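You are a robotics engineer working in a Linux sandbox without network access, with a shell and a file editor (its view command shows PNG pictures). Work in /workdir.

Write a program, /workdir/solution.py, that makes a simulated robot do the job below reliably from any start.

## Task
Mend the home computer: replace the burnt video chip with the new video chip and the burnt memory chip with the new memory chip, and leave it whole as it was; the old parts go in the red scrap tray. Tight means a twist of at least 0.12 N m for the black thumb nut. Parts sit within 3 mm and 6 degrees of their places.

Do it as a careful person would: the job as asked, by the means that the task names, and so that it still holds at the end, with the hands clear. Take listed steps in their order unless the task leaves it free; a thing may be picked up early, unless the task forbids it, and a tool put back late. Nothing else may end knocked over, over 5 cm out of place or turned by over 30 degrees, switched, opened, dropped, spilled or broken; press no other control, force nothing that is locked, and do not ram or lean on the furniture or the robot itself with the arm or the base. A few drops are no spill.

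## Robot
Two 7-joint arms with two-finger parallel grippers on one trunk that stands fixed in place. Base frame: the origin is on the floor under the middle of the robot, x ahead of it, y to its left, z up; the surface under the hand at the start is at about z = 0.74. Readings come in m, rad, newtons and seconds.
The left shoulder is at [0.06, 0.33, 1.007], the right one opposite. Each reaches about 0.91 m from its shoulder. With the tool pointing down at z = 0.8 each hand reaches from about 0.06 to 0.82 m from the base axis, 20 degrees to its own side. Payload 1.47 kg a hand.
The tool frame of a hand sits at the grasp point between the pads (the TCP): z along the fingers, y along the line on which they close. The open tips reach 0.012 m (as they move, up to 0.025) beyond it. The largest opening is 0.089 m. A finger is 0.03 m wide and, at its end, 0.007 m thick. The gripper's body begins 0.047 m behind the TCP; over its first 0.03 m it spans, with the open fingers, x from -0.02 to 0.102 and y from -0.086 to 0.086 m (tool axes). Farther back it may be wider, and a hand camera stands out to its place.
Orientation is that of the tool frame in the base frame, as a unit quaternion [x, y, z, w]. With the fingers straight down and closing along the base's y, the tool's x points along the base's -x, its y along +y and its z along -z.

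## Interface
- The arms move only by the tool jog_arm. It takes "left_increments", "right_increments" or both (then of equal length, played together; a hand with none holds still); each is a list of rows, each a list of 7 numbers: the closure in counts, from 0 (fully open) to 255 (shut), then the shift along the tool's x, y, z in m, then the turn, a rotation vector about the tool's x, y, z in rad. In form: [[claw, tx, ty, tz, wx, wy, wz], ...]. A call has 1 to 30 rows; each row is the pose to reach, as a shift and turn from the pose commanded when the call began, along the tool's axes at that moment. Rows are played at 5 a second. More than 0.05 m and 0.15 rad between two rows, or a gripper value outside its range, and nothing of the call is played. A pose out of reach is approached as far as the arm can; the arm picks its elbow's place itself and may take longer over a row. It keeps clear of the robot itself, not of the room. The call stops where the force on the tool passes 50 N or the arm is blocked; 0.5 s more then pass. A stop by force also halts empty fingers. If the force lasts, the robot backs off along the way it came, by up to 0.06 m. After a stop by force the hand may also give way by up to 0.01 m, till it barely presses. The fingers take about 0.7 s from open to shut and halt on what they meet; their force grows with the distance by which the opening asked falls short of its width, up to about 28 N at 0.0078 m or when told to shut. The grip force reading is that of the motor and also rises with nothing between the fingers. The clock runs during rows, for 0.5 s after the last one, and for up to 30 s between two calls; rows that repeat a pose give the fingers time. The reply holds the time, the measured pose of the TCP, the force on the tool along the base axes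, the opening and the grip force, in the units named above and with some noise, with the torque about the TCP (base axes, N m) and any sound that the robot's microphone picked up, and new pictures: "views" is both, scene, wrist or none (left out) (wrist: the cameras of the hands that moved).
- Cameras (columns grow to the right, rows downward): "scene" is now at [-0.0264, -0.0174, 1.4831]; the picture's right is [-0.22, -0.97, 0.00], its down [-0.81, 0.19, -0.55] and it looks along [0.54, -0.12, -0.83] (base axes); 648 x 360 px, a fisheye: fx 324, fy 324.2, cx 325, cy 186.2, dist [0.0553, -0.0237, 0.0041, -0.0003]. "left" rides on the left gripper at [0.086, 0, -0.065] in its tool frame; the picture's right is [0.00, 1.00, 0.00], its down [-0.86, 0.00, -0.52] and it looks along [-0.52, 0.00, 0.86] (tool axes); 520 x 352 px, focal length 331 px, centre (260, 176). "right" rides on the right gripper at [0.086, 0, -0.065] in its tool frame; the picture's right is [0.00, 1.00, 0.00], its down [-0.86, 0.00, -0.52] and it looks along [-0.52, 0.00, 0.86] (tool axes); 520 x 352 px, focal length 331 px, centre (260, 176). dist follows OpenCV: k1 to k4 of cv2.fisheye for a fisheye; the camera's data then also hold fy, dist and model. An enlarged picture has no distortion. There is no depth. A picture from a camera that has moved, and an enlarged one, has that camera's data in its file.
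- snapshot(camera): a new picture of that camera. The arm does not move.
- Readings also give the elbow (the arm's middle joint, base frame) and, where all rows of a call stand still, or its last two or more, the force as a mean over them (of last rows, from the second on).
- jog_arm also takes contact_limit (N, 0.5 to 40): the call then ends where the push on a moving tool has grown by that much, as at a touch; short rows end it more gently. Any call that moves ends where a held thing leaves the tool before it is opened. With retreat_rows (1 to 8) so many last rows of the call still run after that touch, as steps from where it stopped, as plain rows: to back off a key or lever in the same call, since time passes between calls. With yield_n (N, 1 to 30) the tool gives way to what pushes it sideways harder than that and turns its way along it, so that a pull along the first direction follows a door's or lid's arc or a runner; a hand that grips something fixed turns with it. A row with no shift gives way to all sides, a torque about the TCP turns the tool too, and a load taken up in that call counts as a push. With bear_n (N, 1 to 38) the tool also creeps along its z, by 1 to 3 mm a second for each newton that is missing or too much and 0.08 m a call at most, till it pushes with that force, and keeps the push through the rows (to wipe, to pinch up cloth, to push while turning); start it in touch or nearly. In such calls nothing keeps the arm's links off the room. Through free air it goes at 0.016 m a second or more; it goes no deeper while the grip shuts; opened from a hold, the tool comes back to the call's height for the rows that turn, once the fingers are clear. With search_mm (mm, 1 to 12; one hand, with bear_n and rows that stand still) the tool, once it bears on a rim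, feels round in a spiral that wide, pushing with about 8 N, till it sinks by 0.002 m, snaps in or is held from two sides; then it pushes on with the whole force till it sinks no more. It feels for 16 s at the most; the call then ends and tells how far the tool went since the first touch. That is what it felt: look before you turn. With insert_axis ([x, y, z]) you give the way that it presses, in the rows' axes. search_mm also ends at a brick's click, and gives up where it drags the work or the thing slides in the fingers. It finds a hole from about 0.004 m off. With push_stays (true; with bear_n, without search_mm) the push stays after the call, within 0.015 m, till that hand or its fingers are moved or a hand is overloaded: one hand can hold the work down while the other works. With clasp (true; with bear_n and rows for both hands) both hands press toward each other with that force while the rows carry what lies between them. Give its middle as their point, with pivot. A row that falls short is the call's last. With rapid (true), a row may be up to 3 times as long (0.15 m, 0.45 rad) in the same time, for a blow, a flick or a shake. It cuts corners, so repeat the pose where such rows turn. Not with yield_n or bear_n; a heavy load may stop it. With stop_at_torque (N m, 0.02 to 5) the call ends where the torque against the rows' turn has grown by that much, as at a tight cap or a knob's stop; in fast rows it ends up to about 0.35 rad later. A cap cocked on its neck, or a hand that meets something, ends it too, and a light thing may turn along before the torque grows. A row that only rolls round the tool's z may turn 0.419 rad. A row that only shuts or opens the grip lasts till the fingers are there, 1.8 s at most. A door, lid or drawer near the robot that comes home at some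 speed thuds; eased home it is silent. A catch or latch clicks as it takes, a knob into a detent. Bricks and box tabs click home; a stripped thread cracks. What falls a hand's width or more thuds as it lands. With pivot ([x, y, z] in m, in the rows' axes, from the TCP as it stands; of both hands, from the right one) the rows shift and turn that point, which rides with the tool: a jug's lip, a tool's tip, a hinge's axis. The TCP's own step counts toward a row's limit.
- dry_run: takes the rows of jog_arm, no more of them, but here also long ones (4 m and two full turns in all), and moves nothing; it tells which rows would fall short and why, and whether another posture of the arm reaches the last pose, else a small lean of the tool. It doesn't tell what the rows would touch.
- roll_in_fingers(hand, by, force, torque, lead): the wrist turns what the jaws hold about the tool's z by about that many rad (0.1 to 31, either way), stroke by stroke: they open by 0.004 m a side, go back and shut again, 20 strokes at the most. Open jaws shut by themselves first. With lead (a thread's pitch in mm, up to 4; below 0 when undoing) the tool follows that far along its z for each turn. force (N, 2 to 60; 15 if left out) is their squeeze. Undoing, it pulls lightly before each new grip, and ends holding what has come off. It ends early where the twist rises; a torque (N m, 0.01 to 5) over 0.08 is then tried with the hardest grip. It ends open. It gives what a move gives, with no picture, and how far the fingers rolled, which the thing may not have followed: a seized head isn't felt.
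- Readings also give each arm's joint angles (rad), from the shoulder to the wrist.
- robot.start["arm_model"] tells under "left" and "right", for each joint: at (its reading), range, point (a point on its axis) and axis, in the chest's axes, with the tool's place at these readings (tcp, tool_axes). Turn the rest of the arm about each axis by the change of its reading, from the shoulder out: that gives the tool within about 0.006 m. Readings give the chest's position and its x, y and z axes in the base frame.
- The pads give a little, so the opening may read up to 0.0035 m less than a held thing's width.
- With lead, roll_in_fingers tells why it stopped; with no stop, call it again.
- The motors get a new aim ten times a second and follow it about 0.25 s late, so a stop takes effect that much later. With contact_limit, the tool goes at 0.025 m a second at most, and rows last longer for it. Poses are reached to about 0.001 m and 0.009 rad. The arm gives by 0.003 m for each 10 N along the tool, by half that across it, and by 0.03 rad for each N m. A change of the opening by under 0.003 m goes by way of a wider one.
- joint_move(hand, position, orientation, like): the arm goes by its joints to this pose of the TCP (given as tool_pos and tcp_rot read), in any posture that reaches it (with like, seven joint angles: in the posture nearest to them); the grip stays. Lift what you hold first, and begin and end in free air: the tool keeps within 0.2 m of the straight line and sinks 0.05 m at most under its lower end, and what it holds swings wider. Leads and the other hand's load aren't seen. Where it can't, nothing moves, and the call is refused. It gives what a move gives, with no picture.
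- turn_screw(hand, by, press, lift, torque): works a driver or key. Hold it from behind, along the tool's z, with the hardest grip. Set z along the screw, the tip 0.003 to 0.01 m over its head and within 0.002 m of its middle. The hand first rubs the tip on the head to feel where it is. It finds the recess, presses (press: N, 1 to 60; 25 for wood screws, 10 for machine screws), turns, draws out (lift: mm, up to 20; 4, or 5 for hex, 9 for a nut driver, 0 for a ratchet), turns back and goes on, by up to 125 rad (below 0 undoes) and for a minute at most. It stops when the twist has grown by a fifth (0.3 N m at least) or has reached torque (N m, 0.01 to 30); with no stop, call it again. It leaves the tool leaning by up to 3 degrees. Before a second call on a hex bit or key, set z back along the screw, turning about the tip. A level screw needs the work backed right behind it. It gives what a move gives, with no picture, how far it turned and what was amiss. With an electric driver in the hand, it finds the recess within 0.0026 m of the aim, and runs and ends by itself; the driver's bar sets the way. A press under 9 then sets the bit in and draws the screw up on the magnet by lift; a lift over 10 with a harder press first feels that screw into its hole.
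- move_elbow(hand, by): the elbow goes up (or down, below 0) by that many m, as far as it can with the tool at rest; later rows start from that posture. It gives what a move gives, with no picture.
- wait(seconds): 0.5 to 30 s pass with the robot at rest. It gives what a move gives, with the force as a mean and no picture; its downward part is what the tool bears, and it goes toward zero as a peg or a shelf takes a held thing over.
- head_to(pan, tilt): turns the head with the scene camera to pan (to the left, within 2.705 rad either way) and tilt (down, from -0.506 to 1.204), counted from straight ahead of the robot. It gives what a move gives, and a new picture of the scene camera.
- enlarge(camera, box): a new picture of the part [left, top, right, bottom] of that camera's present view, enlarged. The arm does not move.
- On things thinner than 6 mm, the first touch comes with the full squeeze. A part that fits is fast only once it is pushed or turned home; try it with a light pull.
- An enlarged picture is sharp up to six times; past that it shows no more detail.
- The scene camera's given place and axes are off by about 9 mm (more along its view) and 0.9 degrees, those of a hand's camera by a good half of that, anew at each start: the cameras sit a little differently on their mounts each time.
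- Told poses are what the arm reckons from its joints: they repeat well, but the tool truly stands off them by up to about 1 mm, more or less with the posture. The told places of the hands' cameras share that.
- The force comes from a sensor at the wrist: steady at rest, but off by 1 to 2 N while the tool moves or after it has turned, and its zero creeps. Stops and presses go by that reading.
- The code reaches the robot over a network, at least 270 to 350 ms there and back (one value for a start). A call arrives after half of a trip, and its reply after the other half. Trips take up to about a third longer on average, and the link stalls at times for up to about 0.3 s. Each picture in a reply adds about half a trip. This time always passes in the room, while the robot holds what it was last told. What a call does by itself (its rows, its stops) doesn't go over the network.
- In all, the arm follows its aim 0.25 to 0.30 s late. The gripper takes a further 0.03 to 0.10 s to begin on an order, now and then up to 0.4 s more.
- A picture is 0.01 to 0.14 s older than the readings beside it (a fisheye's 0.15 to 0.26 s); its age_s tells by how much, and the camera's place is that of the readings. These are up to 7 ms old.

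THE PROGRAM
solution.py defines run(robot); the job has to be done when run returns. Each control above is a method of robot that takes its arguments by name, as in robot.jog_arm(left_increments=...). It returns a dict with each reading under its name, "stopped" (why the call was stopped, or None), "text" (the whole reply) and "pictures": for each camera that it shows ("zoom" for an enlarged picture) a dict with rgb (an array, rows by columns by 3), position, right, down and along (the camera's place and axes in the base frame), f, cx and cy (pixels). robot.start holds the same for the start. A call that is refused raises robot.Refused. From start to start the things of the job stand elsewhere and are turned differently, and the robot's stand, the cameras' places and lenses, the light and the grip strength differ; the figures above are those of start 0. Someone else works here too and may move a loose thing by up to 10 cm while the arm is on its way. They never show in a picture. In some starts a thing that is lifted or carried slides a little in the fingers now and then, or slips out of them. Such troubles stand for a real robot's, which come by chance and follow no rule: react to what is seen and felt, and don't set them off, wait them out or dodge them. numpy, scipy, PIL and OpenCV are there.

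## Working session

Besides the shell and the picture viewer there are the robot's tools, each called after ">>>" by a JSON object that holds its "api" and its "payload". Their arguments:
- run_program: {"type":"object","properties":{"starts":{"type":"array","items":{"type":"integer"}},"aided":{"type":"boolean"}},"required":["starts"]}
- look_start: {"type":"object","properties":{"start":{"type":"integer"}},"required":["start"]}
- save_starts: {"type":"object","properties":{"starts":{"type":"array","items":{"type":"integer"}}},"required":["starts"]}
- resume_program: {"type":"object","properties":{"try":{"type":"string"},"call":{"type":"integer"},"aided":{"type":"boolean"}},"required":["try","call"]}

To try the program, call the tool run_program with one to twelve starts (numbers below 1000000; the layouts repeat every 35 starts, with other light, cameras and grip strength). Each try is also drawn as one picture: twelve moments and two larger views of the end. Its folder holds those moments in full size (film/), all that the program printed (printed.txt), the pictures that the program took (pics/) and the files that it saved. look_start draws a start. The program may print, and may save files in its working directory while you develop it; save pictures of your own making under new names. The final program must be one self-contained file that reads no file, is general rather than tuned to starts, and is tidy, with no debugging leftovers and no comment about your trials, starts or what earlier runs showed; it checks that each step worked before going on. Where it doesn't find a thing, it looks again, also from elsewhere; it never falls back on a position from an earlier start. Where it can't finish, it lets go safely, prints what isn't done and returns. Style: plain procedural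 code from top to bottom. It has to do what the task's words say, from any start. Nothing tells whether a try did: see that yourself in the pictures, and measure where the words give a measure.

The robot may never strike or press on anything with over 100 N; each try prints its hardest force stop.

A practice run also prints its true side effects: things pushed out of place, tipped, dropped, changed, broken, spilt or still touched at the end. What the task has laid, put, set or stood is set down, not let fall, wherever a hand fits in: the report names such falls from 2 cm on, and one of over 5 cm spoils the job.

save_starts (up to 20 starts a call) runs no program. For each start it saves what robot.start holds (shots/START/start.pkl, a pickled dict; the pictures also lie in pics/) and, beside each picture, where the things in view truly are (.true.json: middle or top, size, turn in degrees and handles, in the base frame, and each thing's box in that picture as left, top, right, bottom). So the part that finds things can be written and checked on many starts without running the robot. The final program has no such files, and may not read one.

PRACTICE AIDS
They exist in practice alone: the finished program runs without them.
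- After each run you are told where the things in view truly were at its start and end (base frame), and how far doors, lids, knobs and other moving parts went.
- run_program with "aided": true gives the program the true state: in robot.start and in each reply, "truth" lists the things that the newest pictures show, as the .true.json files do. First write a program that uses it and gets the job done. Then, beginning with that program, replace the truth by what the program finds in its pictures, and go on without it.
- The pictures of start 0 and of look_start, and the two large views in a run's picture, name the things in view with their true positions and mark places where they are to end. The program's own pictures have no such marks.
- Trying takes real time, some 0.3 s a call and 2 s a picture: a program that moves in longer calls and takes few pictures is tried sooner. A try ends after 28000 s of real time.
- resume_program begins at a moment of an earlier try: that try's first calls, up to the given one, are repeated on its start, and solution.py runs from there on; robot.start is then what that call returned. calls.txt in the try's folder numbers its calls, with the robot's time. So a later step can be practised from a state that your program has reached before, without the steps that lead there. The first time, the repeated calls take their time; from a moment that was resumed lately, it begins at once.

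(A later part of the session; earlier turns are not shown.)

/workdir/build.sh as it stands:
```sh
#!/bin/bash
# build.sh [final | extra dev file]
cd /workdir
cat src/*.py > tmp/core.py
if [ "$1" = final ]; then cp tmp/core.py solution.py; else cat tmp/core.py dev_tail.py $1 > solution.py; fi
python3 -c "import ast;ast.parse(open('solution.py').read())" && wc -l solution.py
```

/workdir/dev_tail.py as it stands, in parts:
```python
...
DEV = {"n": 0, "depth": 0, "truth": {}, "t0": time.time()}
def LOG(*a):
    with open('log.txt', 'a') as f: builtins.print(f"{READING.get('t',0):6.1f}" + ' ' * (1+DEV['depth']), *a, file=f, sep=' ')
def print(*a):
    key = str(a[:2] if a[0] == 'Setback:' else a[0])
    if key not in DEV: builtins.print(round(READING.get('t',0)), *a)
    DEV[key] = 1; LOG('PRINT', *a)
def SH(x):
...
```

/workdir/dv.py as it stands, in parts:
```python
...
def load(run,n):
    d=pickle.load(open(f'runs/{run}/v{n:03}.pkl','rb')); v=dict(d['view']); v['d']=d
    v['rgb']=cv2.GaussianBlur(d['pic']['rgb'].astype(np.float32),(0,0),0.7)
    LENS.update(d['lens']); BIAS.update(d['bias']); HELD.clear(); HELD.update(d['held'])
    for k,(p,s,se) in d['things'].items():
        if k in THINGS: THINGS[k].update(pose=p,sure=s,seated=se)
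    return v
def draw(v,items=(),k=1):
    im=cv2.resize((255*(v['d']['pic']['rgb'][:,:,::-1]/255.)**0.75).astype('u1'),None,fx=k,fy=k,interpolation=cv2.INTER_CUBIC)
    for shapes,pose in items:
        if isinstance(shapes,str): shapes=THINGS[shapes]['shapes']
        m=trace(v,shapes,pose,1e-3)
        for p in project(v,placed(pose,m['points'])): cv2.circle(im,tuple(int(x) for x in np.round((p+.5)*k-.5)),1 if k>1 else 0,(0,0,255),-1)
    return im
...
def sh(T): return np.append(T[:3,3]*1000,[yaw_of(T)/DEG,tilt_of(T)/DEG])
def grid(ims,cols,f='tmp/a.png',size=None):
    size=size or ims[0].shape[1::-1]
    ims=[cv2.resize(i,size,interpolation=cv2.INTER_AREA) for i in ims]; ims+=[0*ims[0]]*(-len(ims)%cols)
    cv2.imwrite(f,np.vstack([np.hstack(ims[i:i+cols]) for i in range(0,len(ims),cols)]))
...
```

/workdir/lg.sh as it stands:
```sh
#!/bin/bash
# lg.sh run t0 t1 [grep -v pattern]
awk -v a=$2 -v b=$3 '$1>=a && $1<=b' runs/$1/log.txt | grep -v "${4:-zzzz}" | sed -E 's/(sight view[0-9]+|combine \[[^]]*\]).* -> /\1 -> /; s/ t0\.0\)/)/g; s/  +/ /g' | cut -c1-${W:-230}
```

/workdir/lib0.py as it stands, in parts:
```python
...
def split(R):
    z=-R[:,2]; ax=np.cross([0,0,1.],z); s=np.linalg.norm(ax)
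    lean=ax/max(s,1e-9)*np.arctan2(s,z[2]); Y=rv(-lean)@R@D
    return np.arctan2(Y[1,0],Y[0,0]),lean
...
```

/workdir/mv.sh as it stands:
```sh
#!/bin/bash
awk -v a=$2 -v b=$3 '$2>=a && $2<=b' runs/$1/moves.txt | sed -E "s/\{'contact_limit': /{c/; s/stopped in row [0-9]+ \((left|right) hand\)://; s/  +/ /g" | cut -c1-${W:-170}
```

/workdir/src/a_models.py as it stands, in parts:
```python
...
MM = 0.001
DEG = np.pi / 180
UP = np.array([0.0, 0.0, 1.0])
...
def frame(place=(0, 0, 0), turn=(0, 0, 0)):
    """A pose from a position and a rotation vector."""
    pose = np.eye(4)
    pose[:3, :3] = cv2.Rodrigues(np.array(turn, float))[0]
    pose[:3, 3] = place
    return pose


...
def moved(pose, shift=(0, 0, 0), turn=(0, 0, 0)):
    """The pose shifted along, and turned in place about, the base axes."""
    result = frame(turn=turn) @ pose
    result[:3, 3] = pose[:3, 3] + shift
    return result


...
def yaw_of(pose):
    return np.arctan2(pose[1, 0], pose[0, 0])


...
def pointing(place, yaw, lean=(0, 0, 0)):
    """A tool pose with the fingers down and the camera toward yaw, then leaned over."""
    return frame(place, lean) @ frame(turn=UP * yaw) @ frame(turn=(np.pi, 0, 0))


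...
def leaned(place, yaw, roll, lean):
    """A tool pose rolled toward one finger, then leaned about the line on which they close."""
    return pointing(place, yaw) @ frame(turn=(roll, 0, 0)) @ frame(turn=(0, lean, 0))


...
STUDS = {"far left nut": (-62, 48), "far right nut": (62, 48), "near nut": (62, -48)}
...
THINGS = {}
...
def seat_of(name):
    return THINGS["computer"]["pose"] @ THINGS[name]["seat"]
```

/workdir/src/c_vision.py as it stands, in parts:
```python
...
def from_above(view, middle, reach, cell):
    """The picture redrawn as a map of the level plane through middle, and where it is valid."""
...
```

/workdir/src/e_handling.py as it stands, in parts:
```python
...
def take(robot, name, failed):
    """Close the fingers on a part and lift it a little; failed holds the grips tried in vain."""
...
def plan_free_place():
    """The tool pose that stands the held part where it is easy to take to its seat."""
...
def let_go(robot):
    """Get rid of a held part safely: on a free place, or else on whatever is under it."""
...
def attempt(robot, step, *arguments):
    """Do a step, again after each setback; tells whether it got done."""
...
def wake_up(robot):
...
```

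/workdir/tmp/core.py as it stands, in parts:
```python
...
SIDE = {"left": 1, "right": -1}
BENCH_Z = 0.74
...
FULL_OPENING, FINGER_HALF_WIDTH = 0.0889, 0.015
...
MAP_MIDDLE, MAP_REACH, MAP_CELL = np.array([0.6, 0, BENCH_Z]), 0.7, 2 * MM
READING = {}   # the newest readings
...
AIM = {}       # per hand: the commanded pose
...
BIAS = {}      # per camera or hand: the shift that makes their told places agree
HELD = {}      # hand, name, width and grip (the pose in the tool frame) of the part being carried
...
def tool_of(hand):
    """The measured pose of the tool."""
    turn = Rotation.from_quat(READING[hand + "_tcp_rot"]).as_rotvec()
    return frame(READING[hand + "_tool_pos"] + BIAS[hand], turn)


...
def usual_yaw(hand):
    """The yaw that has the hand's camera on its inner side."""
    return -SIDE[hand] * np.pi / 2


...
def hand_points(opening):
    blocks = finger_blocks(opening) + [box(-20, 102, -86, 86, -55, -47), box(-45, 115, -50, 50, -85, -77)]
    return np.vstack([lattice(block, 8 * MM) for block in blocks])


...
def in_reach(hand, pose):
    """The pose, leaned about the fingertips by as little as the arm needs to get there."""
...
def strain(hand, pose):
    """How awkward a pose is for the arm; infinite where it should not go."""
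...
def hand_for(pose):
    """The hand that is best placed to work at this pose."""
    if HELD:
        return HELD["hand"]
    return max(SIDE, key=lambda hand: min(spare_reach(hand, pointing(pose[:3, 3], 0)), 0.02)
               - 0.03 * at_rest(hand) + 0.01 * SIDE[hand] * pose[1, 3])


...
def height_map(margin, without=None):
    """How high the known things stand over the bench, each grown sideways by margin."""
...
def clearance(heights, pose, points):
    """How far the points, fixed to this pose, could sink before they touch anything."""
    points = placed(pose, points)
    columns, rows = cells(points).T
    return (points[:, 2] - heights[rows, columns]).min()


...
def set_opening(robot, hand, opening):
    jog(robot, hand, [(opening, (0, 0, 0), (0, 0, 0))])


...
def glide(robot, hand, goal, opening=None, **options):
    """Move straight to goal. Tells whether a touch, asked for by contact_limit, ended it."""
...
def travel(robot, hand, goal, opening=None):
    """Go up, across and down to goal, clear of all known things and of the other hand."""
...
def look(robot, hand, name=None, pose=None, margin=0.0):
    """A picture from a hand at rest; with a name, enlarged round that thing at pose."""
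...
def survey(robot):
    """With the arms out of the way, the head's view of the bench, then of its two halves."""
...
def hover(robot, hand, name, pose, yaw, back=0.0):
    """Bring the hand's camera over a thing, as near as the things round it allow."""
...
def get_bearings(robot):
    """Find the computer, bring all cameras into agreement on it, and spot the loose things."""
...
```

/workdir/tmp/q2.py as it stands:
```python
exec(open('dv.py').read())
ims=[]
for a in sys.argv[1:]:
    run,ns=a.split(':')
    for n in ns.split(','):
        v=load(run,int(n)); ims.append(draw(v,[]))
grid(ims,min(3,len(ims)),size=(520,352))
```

```bash
cd /workdir && W=200 ./lg.sh 016_start10 744 900 | head -50; python3 tmp/q2.py 016_start10:37,38,39,40,41,43
```

```text
 744.8 sight view36 -> (789.9 -49.0 750.4 y-70.0 t27.7) sup 0.91 like 0.72 
 744.8 combine [view35 view36] -> (790.5 -48.8 751.9 y-69.9 t28.5) 0.82/0.70 0.92/0.72 
 744.8 examine burnt memory chip (790.3 -50.8 744.0 y-75.0) False -> (790.5 -48.8 751.9 y-69.9 t28.5) T[[790 -47 756] y-70.0 t27 z[0.744, 0.769]] cpu4.4
 744.8 >>> fit new memory chip call 358 real 1017
 758.4 sight view37 -> (770.3 138.7 737.8 y-14.2 t0.9) sup 1.00 like 0.92 
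 766.2 sight view38 -> (769.7 138.1 738.2 y-14.2 t0.9) sup 1.00 like 0.93 
 766.2 combine [view37 view38] -> (770.3 137.5 739.3 y-14.7 t1.3) 1.00/0.92 1.00/0.92 
 766.2 examine new memory chip (778.0 145.4 740.0 y-15.0) False -> (770.3 137.2 740.0 y-14.0) T[[771 138 745] y-14.0 t0 z[0.74, 0.749]] 
 766.2 plan_proper_grip new memory chip -> [left (768.9 137.6 770.1 y-14.0 t-3.5) 0.0160] 
 778.5 take new memory chip [..] -> None (0.1 -0.0 29.5 y0.5 t-3.2) op 0.0104 
 778.5 !! 378 stopped in row 1 (left hand): the held thing left the tool; the commanded pose is now the measured one
 782.7 PRINT Setback: the new memory chip slipped out of the fingers
 782.7 >>> fit new memory chip call 380 real 1048
 789.4 sight view39 -> (781.3 160.9 748.8 y-167.2 t-23.1) sup 0.84 like 0.23 cpu1.9
 796.8 sight view40 -> (777.6 167.9 740.7 y-175.0 t-6.9) sup 0.70 like 0.12 
 796.8 combine [view39 view40] -> (779.3 166.7 747.6 y-177.3 t-7.6) 0.80/0.03 0.65/0.10 
 796.8 examine new memory chip (770.3 137.0 740.0 y-14.1) False -> None T[[780 165 745] y3.0 t180 z[0.74, 0.749]] cpu5.4
 804.9 candidates [view41] new memory chip True -> [(669.5 102.2 748.0 y-180.0 t90.0) (695.3 70.7 748.0 y-90.0 t90.0) (777.7 156.9 748.0 y5.0 t90.0) (793.3 184.4 740.0 y-102.5)] cpu8.7
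 817.2 sight view42 -> (641.7 80.1 769.2 y3.1 t41.9) sup 0.77 like 0.67 cpu2.0
 823.5 sight view43 -> (639.4 86.1 765.6 y2.6 t49.5) sup 0.66 like 0.68 
 823.5 combine [view42 view43] -> (638.5 94.4 748.9 y5.4 t41.9) 0.39/0.65 0.35/0.60 
 823.5 examine new memory chip (669.5 102.2 748.0 y-180.0 t90.0) -> None T[[780 165 745] y3.0 t180 z[0.74, 0.749]] cpu5.9
 831.2 sight view44 -> (675.8 67.9 709.6 y-89.5 t-62.4) sup 0.89 like 0.45 cpu1.9
 837.4 sight view45 -> (675.3 67.5 708.2 y-89.8 t104.6) sup 0.89 like -0.80 
 837.4 combine [view44 view45] -> (673.8 65.3 702.7 y-90.0 t105.7) 0.50/0.74 0.88/-0.79 
 837.4 examine new memory chip (695.3 70.7 748.0 y-90.0 t90.0) -> None T[[780 165 745] y3.0 t180 z[0.74, 0.749]] cpu5.7
 850.2 candidates [view47 view48] new memory chip True -> [(554.5 -147.6 748.0 y177.5 t90.0) (796.4 173.7 747.1 y-170.0 t24.0) (680.3 213.2 747.1 y-165.0 t24.0) (401.1 48.0 743.9 y90.0 t29.0)] cpu32.6
 886.2 sight view49 -> (566.4 -118.3 772.3 y-0.8 t42.8) sup 0.75 like 0.63 cpu1.8
 892.3 sight view50 -> (565.7 -126.1 766.4 y-1.9 t50.4) sup 0.66 like 0.59 
 892.3 combine [view49 view50] -> (563.3 -133.0 751.0 y-1.2 t41.6) 0.48/0.63 0.39/0.55 
 892.3 examine new memory chip (554.5 -147.6 748.0 y177.5 t90.0) -> None T[[780 165 745] y3.0 t180 z[0.74, 0.749]] cpu5.4
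```

View /workdir/tmp/a.png

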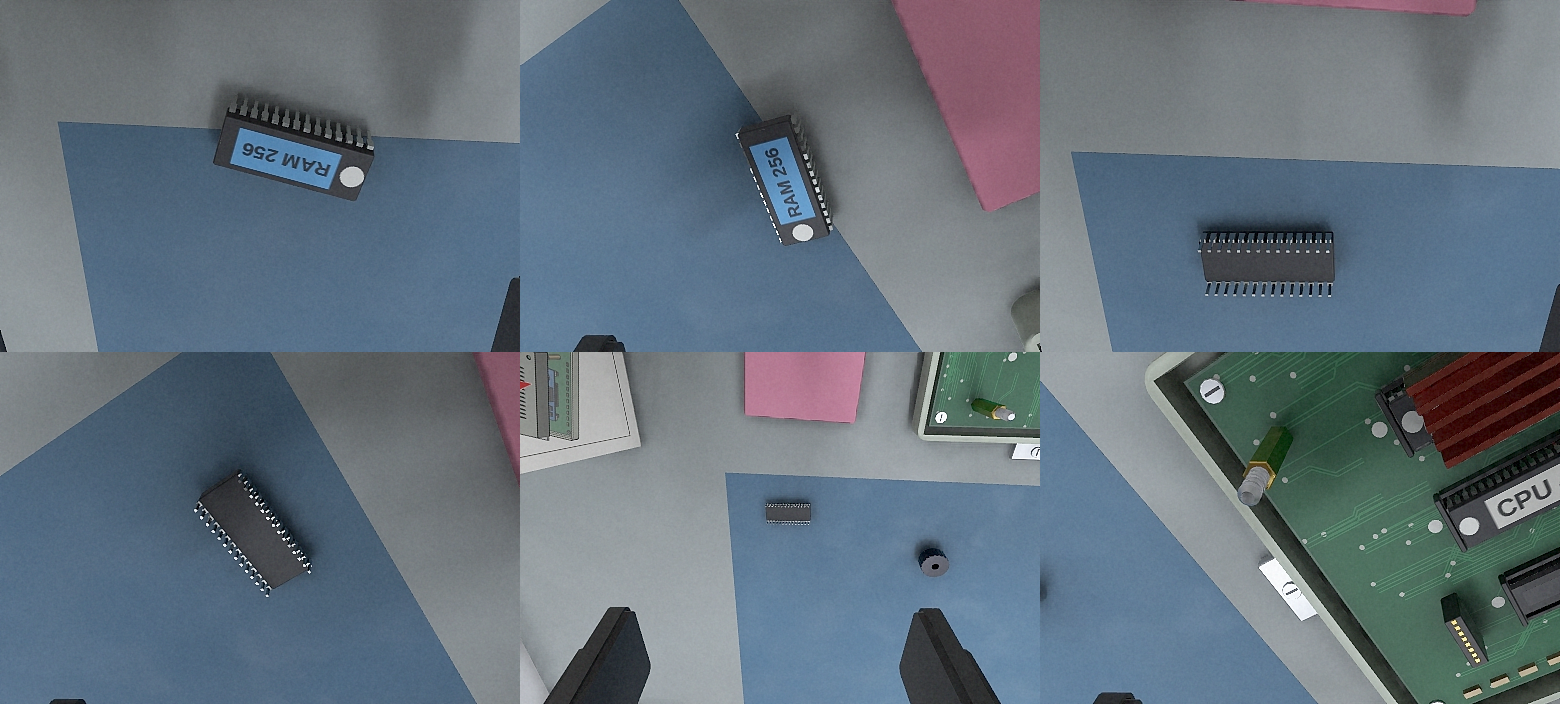

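```bash
cd /workdir && W=220 ./mv.sh 016_start10 764 784; grep -h " take " runs/016_*/log.txt | grep chip | awk '{print $3,$4,$9,$10,$11,$12,$13,$15}' | sort | awk '{print}' | head -70 | column -c 200
```

```text
366 764.9 l 1 0 (739.9 138.3 802.0 y-30.1 t-0.2) F [-0.4, 0.0, -0.3] Mz 0.06 op 0.0888 0.1 j 0.5 1.1 -0.5 0.8 0.5 1.2 -0.4 
369 768.1 l 1 0 (740.3 138.3 821.2 y-30.1 t-0.3) F [-0.3, -0.3, -0.1] Mz 0.06 op 0.0888 0.0 j 0.5 1.1 -0.5 0.8 0.4 1.3 -0.4 
370 769.7 l 3 180 (768.8 137.1 821.4 y-14.0 t-4.0) F [-0.6, 0.1, -0.5] Mz 0.07 op 0.0256 0.1 j 0.4 1.2 -0.5 0.6 0.5 1.3 -0.1 
371 770.9 l 1 180 (768.1 136.5 790.5 y-14.1 t-3.6) F [-0.9, -0.1, -0.2] Mz 0.07 op 0.0256 0.1 j 0.4 1.3 -0.5 0.6 0.5 1.3 -0.1 
372 772.5 l 1 180 {c5} (768.7 137.4 770.8 y-14.1 t-3.6) F [0.2, 0.1, 0.3] Mz -0.01 op 0.0256 0.0 j 0.4 1.3 -0.5 0.6 0.5 1.2 -0.1 
373 773.6 l 1 180 (768.4 137.5 769.6 y-14.1 t-3.6) F [0.0, 0.5, 0.4] Mz -0.01 op 0.0256 0.1 j 0.4 1.3 -0.5 0.6 0.5 1.2 -0.1 
374 774.7 l 1 180 (769.7 137.5 770.0 y-14.1 t-3.6) F [0.1, 0.1, -0.6] Mz 0.0 op 0.0256 0.1 j 0.4 1.3 -0.5 0.6 0.5 1.2 -0.1 
375 775.7 l 1 180 (768.7 137.7 769.4 y-13.5 t-3.2) F [-0.1, 0.2, 0.1] Mz 0.0 op 0.0256 0.0 j 0.4 1.3 -0.5 0.6 0.5 1.2 -0.1 
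376 777.0 l 1 255 (768.9 137.3 771.7 y-13.7 t-3.2) F [0.3, -0.1, 2.7] Mz -0.01 op 0.014 27.6 j 0.4 1.3 -0.5 0.6 0.5 1.3 -0.1 
377 778.5 l 1 255 {c20} (768.7 137.5 786.4 y-13.7 t-3.2) F [0.0, -0.2, -0.3] Mz 0.0 op 0.0104 11.3 j 0.4 1.3 -0.5 0.6 0.5 1.3 -0.1 
378 779.6 l 3 255 (768.5 138.2 785.2 y-13.5 t-3.1) F [-0.3, 0.0, -0.7] Mz 0.01 op 0.0 22.9 j 0.4 1.3 -0.5 0.6 0.5 1.3 -0.1 the held thing left the tool; the commanded pose is now the measured one
380 782.7 l 1 241 (768.6 137.5 786.6 y-13.5 t-3.2) F [-0.2, 0.1, -0.2] Mz 0.0 op 0.004 0.1 j 0.4 1.3 -0.5 0.6 0.5 1.3 -0.1 
381 783.9 l 1 241 (768.4 138.0 822.4 y-13.5 t-4.3) F [0.0, 0.2, 0.6] Mz -0.02 op 0.004 0.0 j 0.4 1.2 -0.5 0.7 0.5 1.3 -0.1 bash: column: command not found
```

```bash
cd /workdir && cat > tmp/z.py <<'E'
exec(open('dv.py').read())
ims=[]
for run,n,(x0,y0) in (('016_start10',37,(190,70)),('016_start10',39,(130,200)),('016_start10',40,(150,110)),('016_start10',38,(170,100))):
    v=load(run,n); im=draw(v,[],4); ims.append(im[y0*4:y0*4+150*4,x0*4:x0*4+200*4])
grid(ims,2)
E
python3 tmp/z.py
```

```text
(no output)
```

View /workdir/tmp/a.png

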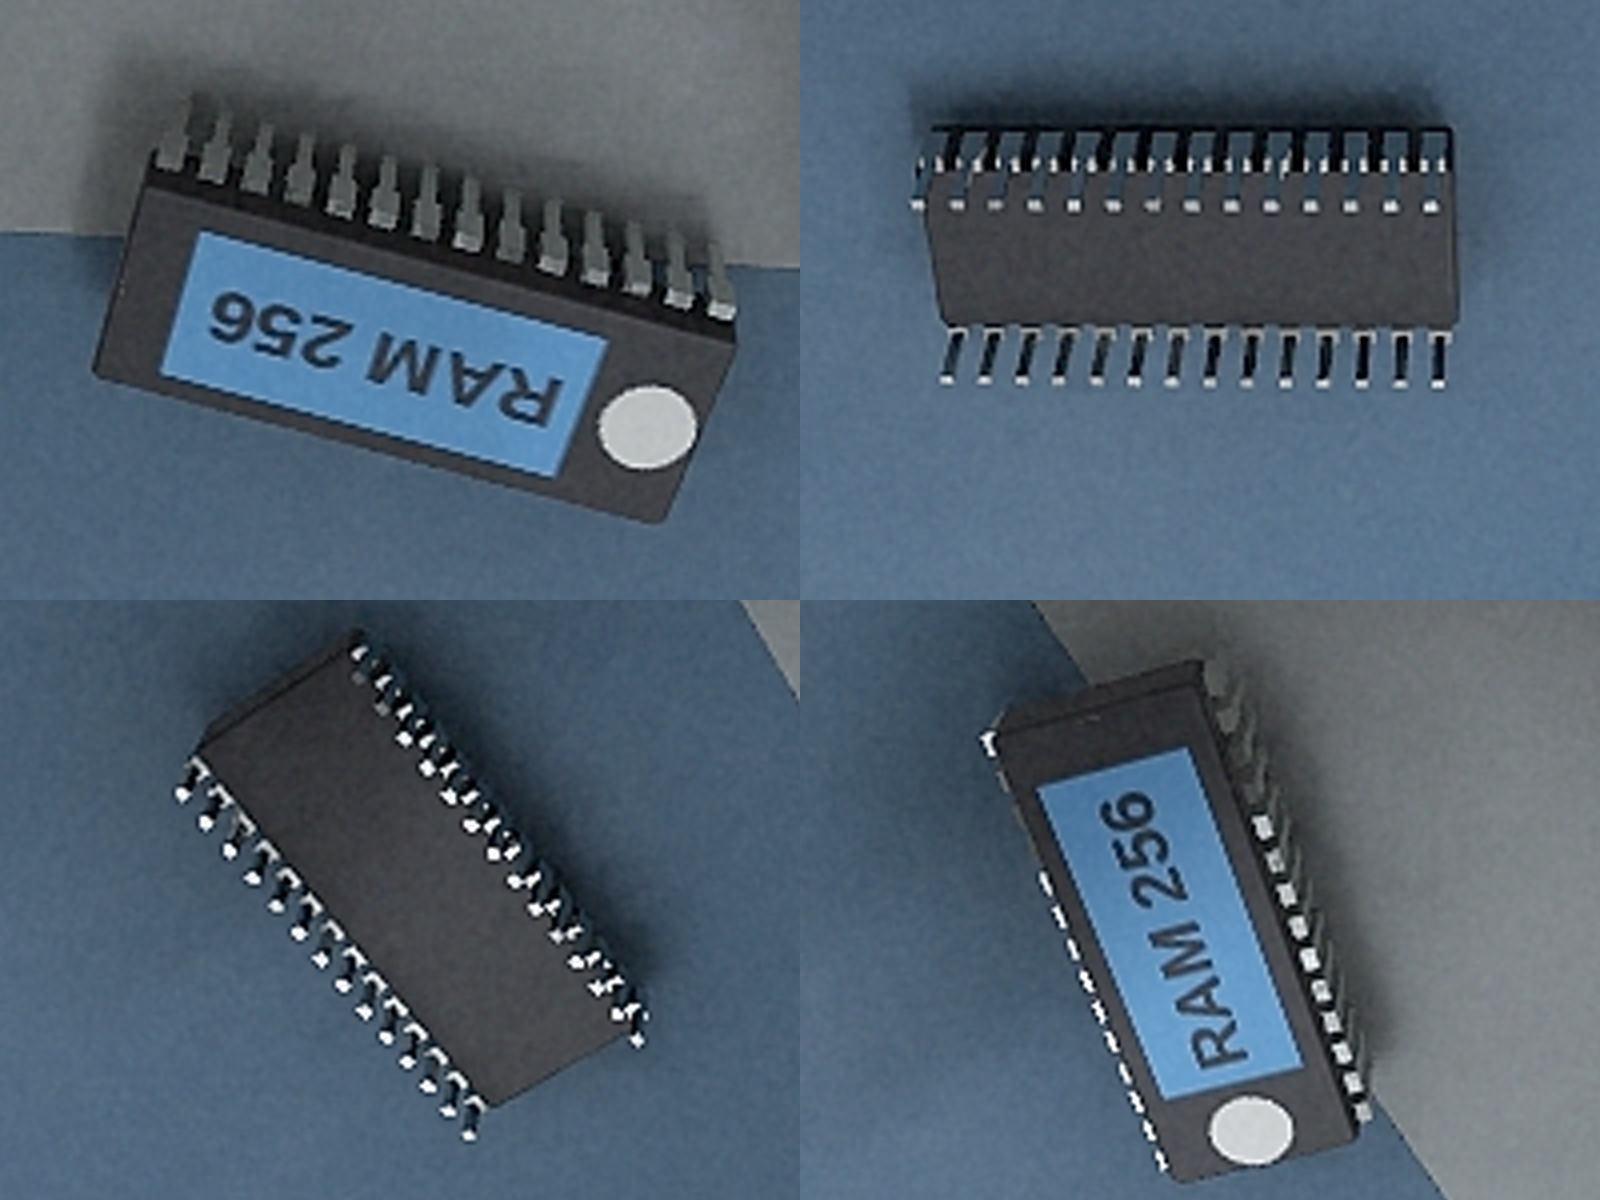

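```bash
cd /workdir && grep -H "slipped" runs/0{09,10,11,12,13,16}_*/log.txt 2>/dev/null | cut -c1-140; echo; grep -h " take " runs/01[36]_*/log.txt | grep chip | awk '{print $3,$4,$NF}' | sort | uniq -c | tr '\n' ';'
```

```text
runs/012_start12/log.txt:1374.1  PRINT Setback: the far left nut slipped out of the fingers
runs/013_start11/log.txt: 505.6  PRINT Setback: the new video chip slipped out of the fingers
runs/013_start21/log.txt: 705.5  PRINT Setback: the burnt memory chip slipped out of the fingers
runs/013_start5/log.txt: 299.6  PRINT Setback: the far right nut slipped out of the fingers
runs/013_start5/log.txt: 418.9  PRINT Setback: the far right nut slipped out of the fingers
runs/016_start10/log.txt: 782.7  PRINT Setback: the new memory chip slipped out of the fingers
runs/016_start33/log.txt: 398.5  PRINT Setback: the shield slipped out of the fingers
runs/016_start33/log.txt: 669.4  PRINT Setback: the burnt memory chip slipped out of the fingers

      5 burnt memory 0.0139;     11 burnt memory 0.014;     11 burnt memory 0.0141;      1 burnt memory 0.0152;      1 burnt memory 0.016;      7 burnt video 0.0139;      6 burnt video 0.014;      6 burnt video 0.0141;      1 new memory 0.0104;      5 new memory 0.0139;      3 new memory 0.014;      5 new memory 0.0141;      1 new memory 0.0161;      1 new memory 0.0167;      1 new memory 0.0356;      1 new memory 0.0357;      1 new memory 0.0361;      5 new video 0.0139;      4 new video 0.014;      5 new video 0.0141;      2 new video 0.016;      3 new video cpu1.8;      2 new video cpu1.9;      1 new video cpu105.8;      1 new video cpu2.0;      1 new video cpu2.3;      2 new video cpu2.6;      2 new video cpu2.8;# facts (dev notes)
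```

```bash
cd /workdir && cat > tmp/z.py <<'E'
import glob,re
for f in sorted(glob.glob('runs/016_*/moves.txt')):
    L=open(f).read().split('\n')[:-1]; out=[]
    def p(l):
        m=re.search(r'\(([-\d.]+) ([-\d.]+) ([-\d.]+) y[-\d.]+ t([-\d.]+)\) F \[([-\d.]+), ([-\d.]+), ([-\d.]+)\].* op ([\d.]+)',l)
        return [float(x) for x in m.groups()] if m else None
    for a,b,c in zip(L,L[1:],L[2:]):
        A,B,C=p(a),p(b),p(c)
        if A and B and C and 0.024<A[7]<0.027 and 0.013<B[7]<0.017 and a.split()[2]==b.split()[2]:
            out.append('z%.1f%+.1f F%.1f o%.1f'%(A[2],B[2]-A[2],B[6],B[7]*1e3))
    print(f[9:16],' | '.join(out[:5]))
E
python3 tmp/z.py
```

```text
start0/ z783.6+0.4 F0.8 o14.1 | z769.6+1.2 F1.9 o14.1 | z782.4+1.3 F2.4 o14.1 | z769.5+0.7 F1.9 o15.2 | z769.7+1.2 F0.7 o14.1
start10 z782.7+1.7 F2.1 o14.0 | z769.8+1.0 F2.7 o14.0 | z783.0+1.0 F-0.3 o14.0 | z769.4+2.3 F2.7 o14.0
start11 z783.6+0.6 F0.1 o13.9 | z770.2+0.5 F2.7 o13.9 | z783.4+0.0 F1.0 o13.9 | z770.1+1.0 F1.6 o13.9
start14 z782.6+0.9 F2.5 o13.9 | z769.9+1.2 F2.1 o13.9 | z783.1+0.6 F1.7 o13.9 | z770.3+1.1 F4.8 o13.9
start19 z782.4+1.1 F1.7 o14.0 | z770.2+0.8 F2.1 o14.0 | z782.9+0.7 F1.1 o14.0 | z770.2+0.6 F1.4 o14.0 | z770.2+0.8 F2.0 o14.0
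start2/ z784.1+0.3 F-0.4 o14.0 | z769.9+1.0 F2.7 o14.0 | z782.5+1.3 F1.9 o14.0 | z770.4+0.5 F0.6 o14.0
start20 z783.0+0.9 F1.6 o14.1 | z770.0-0.3 F0.1 o16.1 | z770.7+0.2 F1.7 o14.1 | z783.0+0.6 F2.1 o14.1 | z769.4+1.6 F2.7 o14.1
start23 z782.8+1.0 F1.8 o13.9 | z767.1+0.0 F0.1 o16.1 | z770.0+1.1 F0.0 o13.9 | z782.3+1.4 F1.1 o13.9 | z768.0+0.1 F13.1 o16.1
start3/ z782.4+1.3 F2.6 o13.9 | z770.4+0.3 F1.7 o13.9 | z783.2+0.6 F1.4 o13.9 | z770.2+0.9 F2.5 o13.9
start33 z784.0+0.0 F1.5 o13.9 | z770.9-0.1 F0.6 o13.9 | z783.5+0.2 F0.0 o13.9 | z769.2+0.4 F0.3 o16.7 | z769.8+0.7 F1.8 o13.9
start5/ z783.3+1.0 F1.2 o14.1 | z770.1+0.5 F1.0 o14.1 | z783.2+0.9 F1.6 o14.1 | z771.1+0.2 F1.4 o14.1
start9/ z783.3+0.4 F1.8 o14.1 | z770.2+0.6 F2.5 o14.1 | z783.4+0.4 F2.0 o14.1 | z769.9+0.8 F0.8 o14.1
```

```bash
cd /workdir && grep -h "candidates \[view[0-9]* view" runs/016_start33/log.txt runs/016_start10/log.txt runs/014_start4/log.txt | grep True | cut -c1-70 | head -20 | tr '\n' ';'; cat > tmp/z.py <<'E'
exec(open('dv.py').read())
def bench_map(views):
    ground=None
    for view in views:
        g,valid=from_above(view,MAP_MIDDLE,MAP_REACH,MAP_CELL)
        ground=g if ground is None else np.where(valid[...,None],g,ground)
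    return ground
ims=[]
for run,n in (('016_start10',46),('016_start33',int(sys.argv[1]))):
    b=[load(run,k) for k in (n,n+1,n+2)]; bias=BIAS['scene'].copy()
    a=[load(run,k) for k in (2,3,4)]
    for v in a: v['told']=moved(v['told'],bias)
    print(sh(a[0]['told']),sh(b[0]['told']),a[1]['rgb'].shape)
    A,B=bench_map(a),bench_map(b)
    k=np.ones((3,3))
    d=np.linalg.norm(np.maximum(np.maximum(B-cv2.dilate(A,k),cv2.erode(A,k)-B),0),axis=2)
    def show(x): return cv2.cvtColor(np.clip(x,0,255).astype('u1')[100:600,150:550],cv2.COLOR_GRAY2BGR)
    ims+=[show((A[...,0]-3.2)*110),show((B[...,0]-3.2)*110),show(d*800)]
grid(ims,3,size=(480,600))
E
n=$(grep -h "candidates \[view[0-9]* view" runs/016_start33/log.txt | grep "burnt memory chip True" | head -1 | sed -E 's/.*\[view([0-9]+) .*/\1/'); python3 tmp/z.py $((n-1))
```

```text
 749.6  candidates [view42 view43] burnt memory chip True -> [(699.5 -;1001.3  candidates [view68 view69] burnt memory chip True -> [(716.1 -;1126.1  candidates [view80 view81] burnt memory chip True -> [(699.5 -;1502.6  candidates [view117 view118] burnt memory chip True -> [(716.1;1694.3  candidates [view136 view137] burnt memory chip True -> [(716.1; 850.2  candidates [view47 view48] new memory chip True -> [(554.5 -14;1198.1  candidates [view82 view83] new memory chip True -> [(554.5 -14;[ -24.1    25.49 1490.1   -89.93  141.51] [ -24.1    25.49 1490.1   -89.93  141.51] (648, 648, 3)
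[ -51.     -4.19 1490.    -90.01  141.58] [ -51.     -4.19 1490.    -90.01  141.58] (648, 648, 3)
```

View /workdir/tmp/a.png

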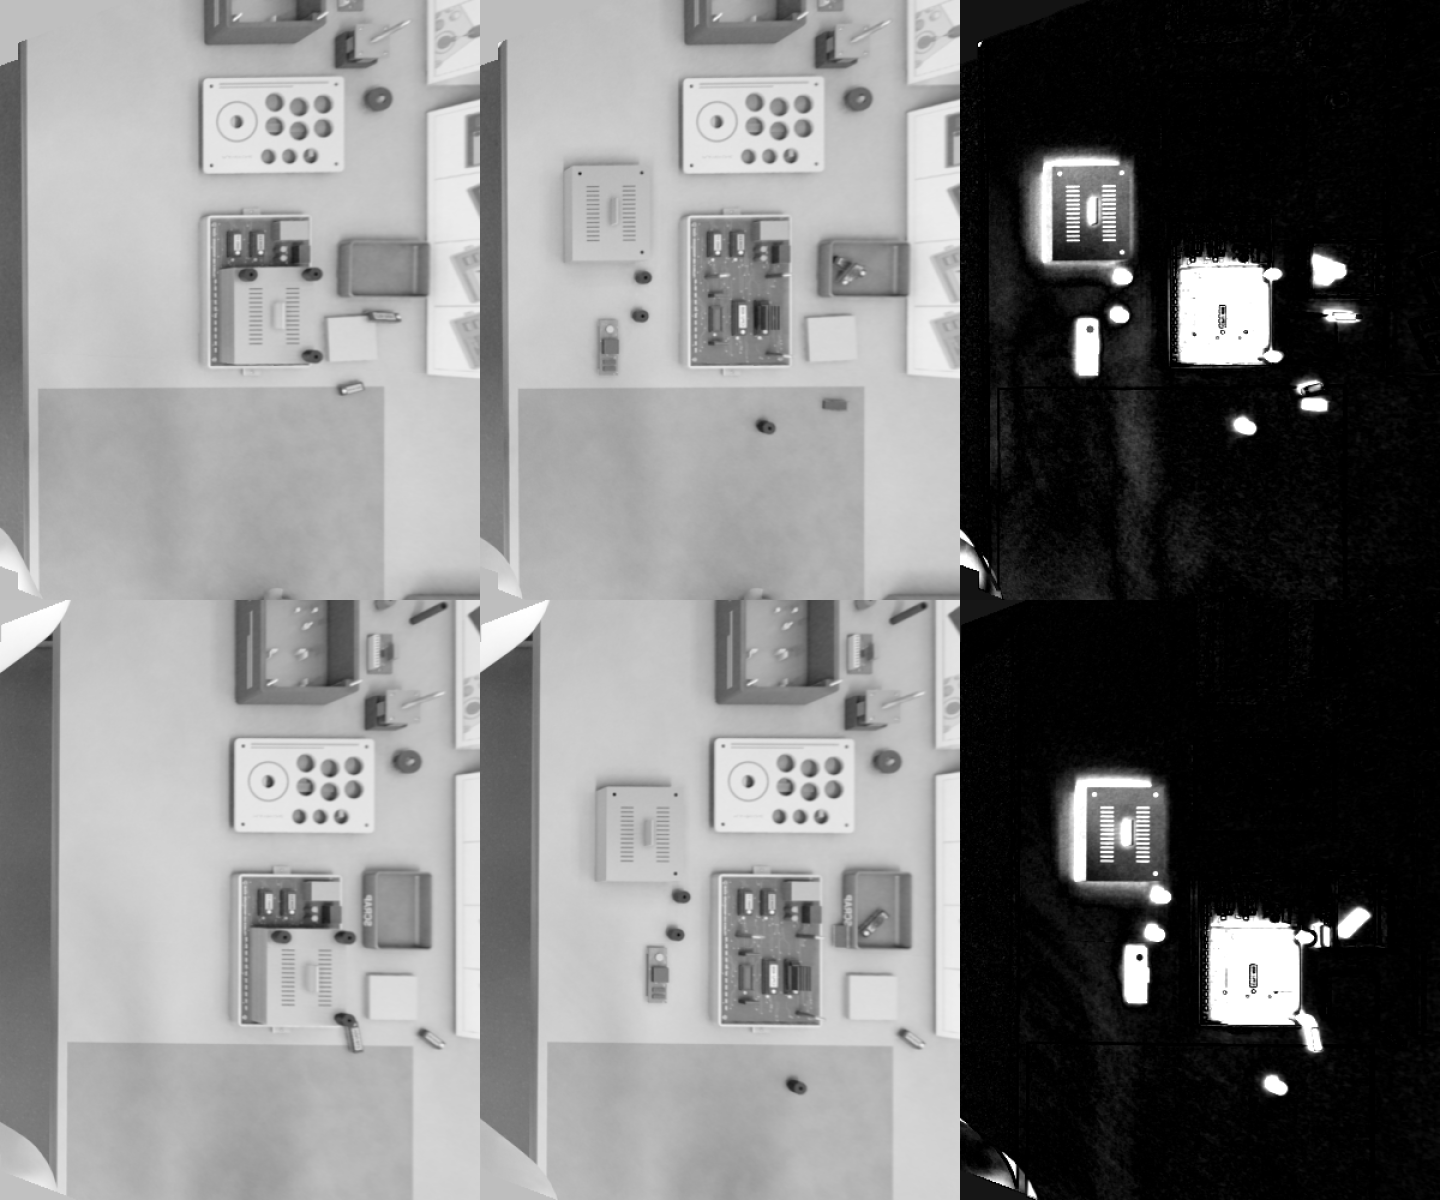

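```bash
cd /workdir && cat > x_drop.py <<'E'

def _run(robot):
    wake_up(robot); get_bearings(robot)
    rng = np.random.default_rng(int(abs(robot.start['left_tool_pos'][0]) * 1e4))
    def truths(name):
        key = {'shield': 'tin shield'}.get(name, 'thumb nut' if 'nut' in name else name)
        return [t for t in READING.get('truth') or [] if key in t['name'] and 'centre' in t and 'goal' not in t['name']]
    def drop(name):
        take(robot, name, [])
        hand = HELD['hand']
        dest = THINGS['scrap tray']['pose'] if 'burnt' in name else seat_of(name) if 'new' in name else plan_free_place()
        share = rng.uniform(0, 1.05)
        p = AIM[hand][:3, 3] * (1 - share) + dest[:3, 3] * share
        p[2] = 0.85
        goal = pointing(p, usual_yaw(hand) + rng.uniform(-1, 1))
        travel(robot, hand, goal)
        if rng.uniform() < 0.65 and name != 'shield':
            for _ in range(30):
                g = leaned(p + UP * 0.01, yaw_of(goal), rng.uniform(-0.8, 0.8), rng.uniform(-0.3, 0.7))
                if strain(hand, g) < 2.5 and clearance(height_map(0.012), g, hand_points(0.03)) > 0.008:
                    glide(robot, hand, g); break
        at = tool_of(hand) @ HELD['grip']
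        HELD.clear()
        set_opening(robot, hand, READING[hand + '_opening'] + rng.uniform(4, 14) * MM)
        set_opening(robot, hand, FULL_OPENING)
        glide(robot, hand, in_reach(hand, moved(goal, UP * 0.05)))
        THINGS[name].update(pose=frame((*at[:2, 3], BENCH_Z), UP * yaw_of(at)), sure=False, seated=False)
        n0 = DEV['n']; survey(robot); robot.snapshot(camera='scene')
        ts = [t for t in truths(name) if all(np.hypot(*(np.array(t['centre'][:2]) - THINGS[o]['pose'][:2, 3])) > 0.008 for o in STUDS if o != name)]
        ts.sort(key=lambda t: np.hypot(*(np.array(t['centre'][:2]) - at[:2, 3])))
        if not ts: LOG('CASE lost', name); THINGS[name]['pose'] = None; return
        c = np.array(ts[0]['centre'])
        THINGS[name].update(pose=frame((*c[:2], ts[0]['foot_top_z'][0]), UP * ts[0].get('yaw', 0) * DEG))
        if np.hypot(*(c[:2] - THINGS['computer']['pose'][:2, 3])) > 0.33 or c[2] < 0.73: LOG('CASE far', name, ts[0], SH(at)); return
        guess = frame((*(c[:2] + rng.normal(0, 0.006, 2)), BENCH_Z), UP * rng.uniform(-3, 3))
        guess = moved(guess, -UP * clearance(height_map(0, name), guess, np.zeros((1, 3))))
        hand = hand_for(guess); n1 = DEV['n']
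        for back, turn, g in ((0, 0, guess), (0.03, 60, THINGS[name]['pose']), (0.0, 130, THINGS[name]['pose'])):
            hover(robot, hand, name, g, usual_yaw(hand) + SIDE[hand] * turn * DEG, back)
            look(robot, hand, name, g, 0.03)
        now = min(truths(name) or ts, key=lambda t: np.linalg.norm(np.array(t['centre']) - c))
        pickle.dump(dict(name=name, survey=n0, first=n1, guess=guess, at=at, truth=now), open('c%03d.pkl' % n1, 'wb'))
        LOG('CASE', name, n1, SH(at), now)
        THINGS[name]['sure'] = True
    def safe(f, *a):
        try: f(*a)
        except (Setback, robot.Refused) as e:
            print('Setback:', e); let_go(robot)
    for name in STUDS: safe(drop, name)
    if rng.uniform() < 0.3:
        safe(drop, 'shield'); THINGS['shield']['sure'] = False
    if not attempt(robot, take_off, 'shield', []): return
    survey(robot)
    for name in ('heat sink', 'burnt video chip', 'new video chip', 'clock board', 'burnt memory chip', 'new memory chip'): safe(drop, name)
E
./build.sh x_drop.py
```

```text
1703 solution.py
```

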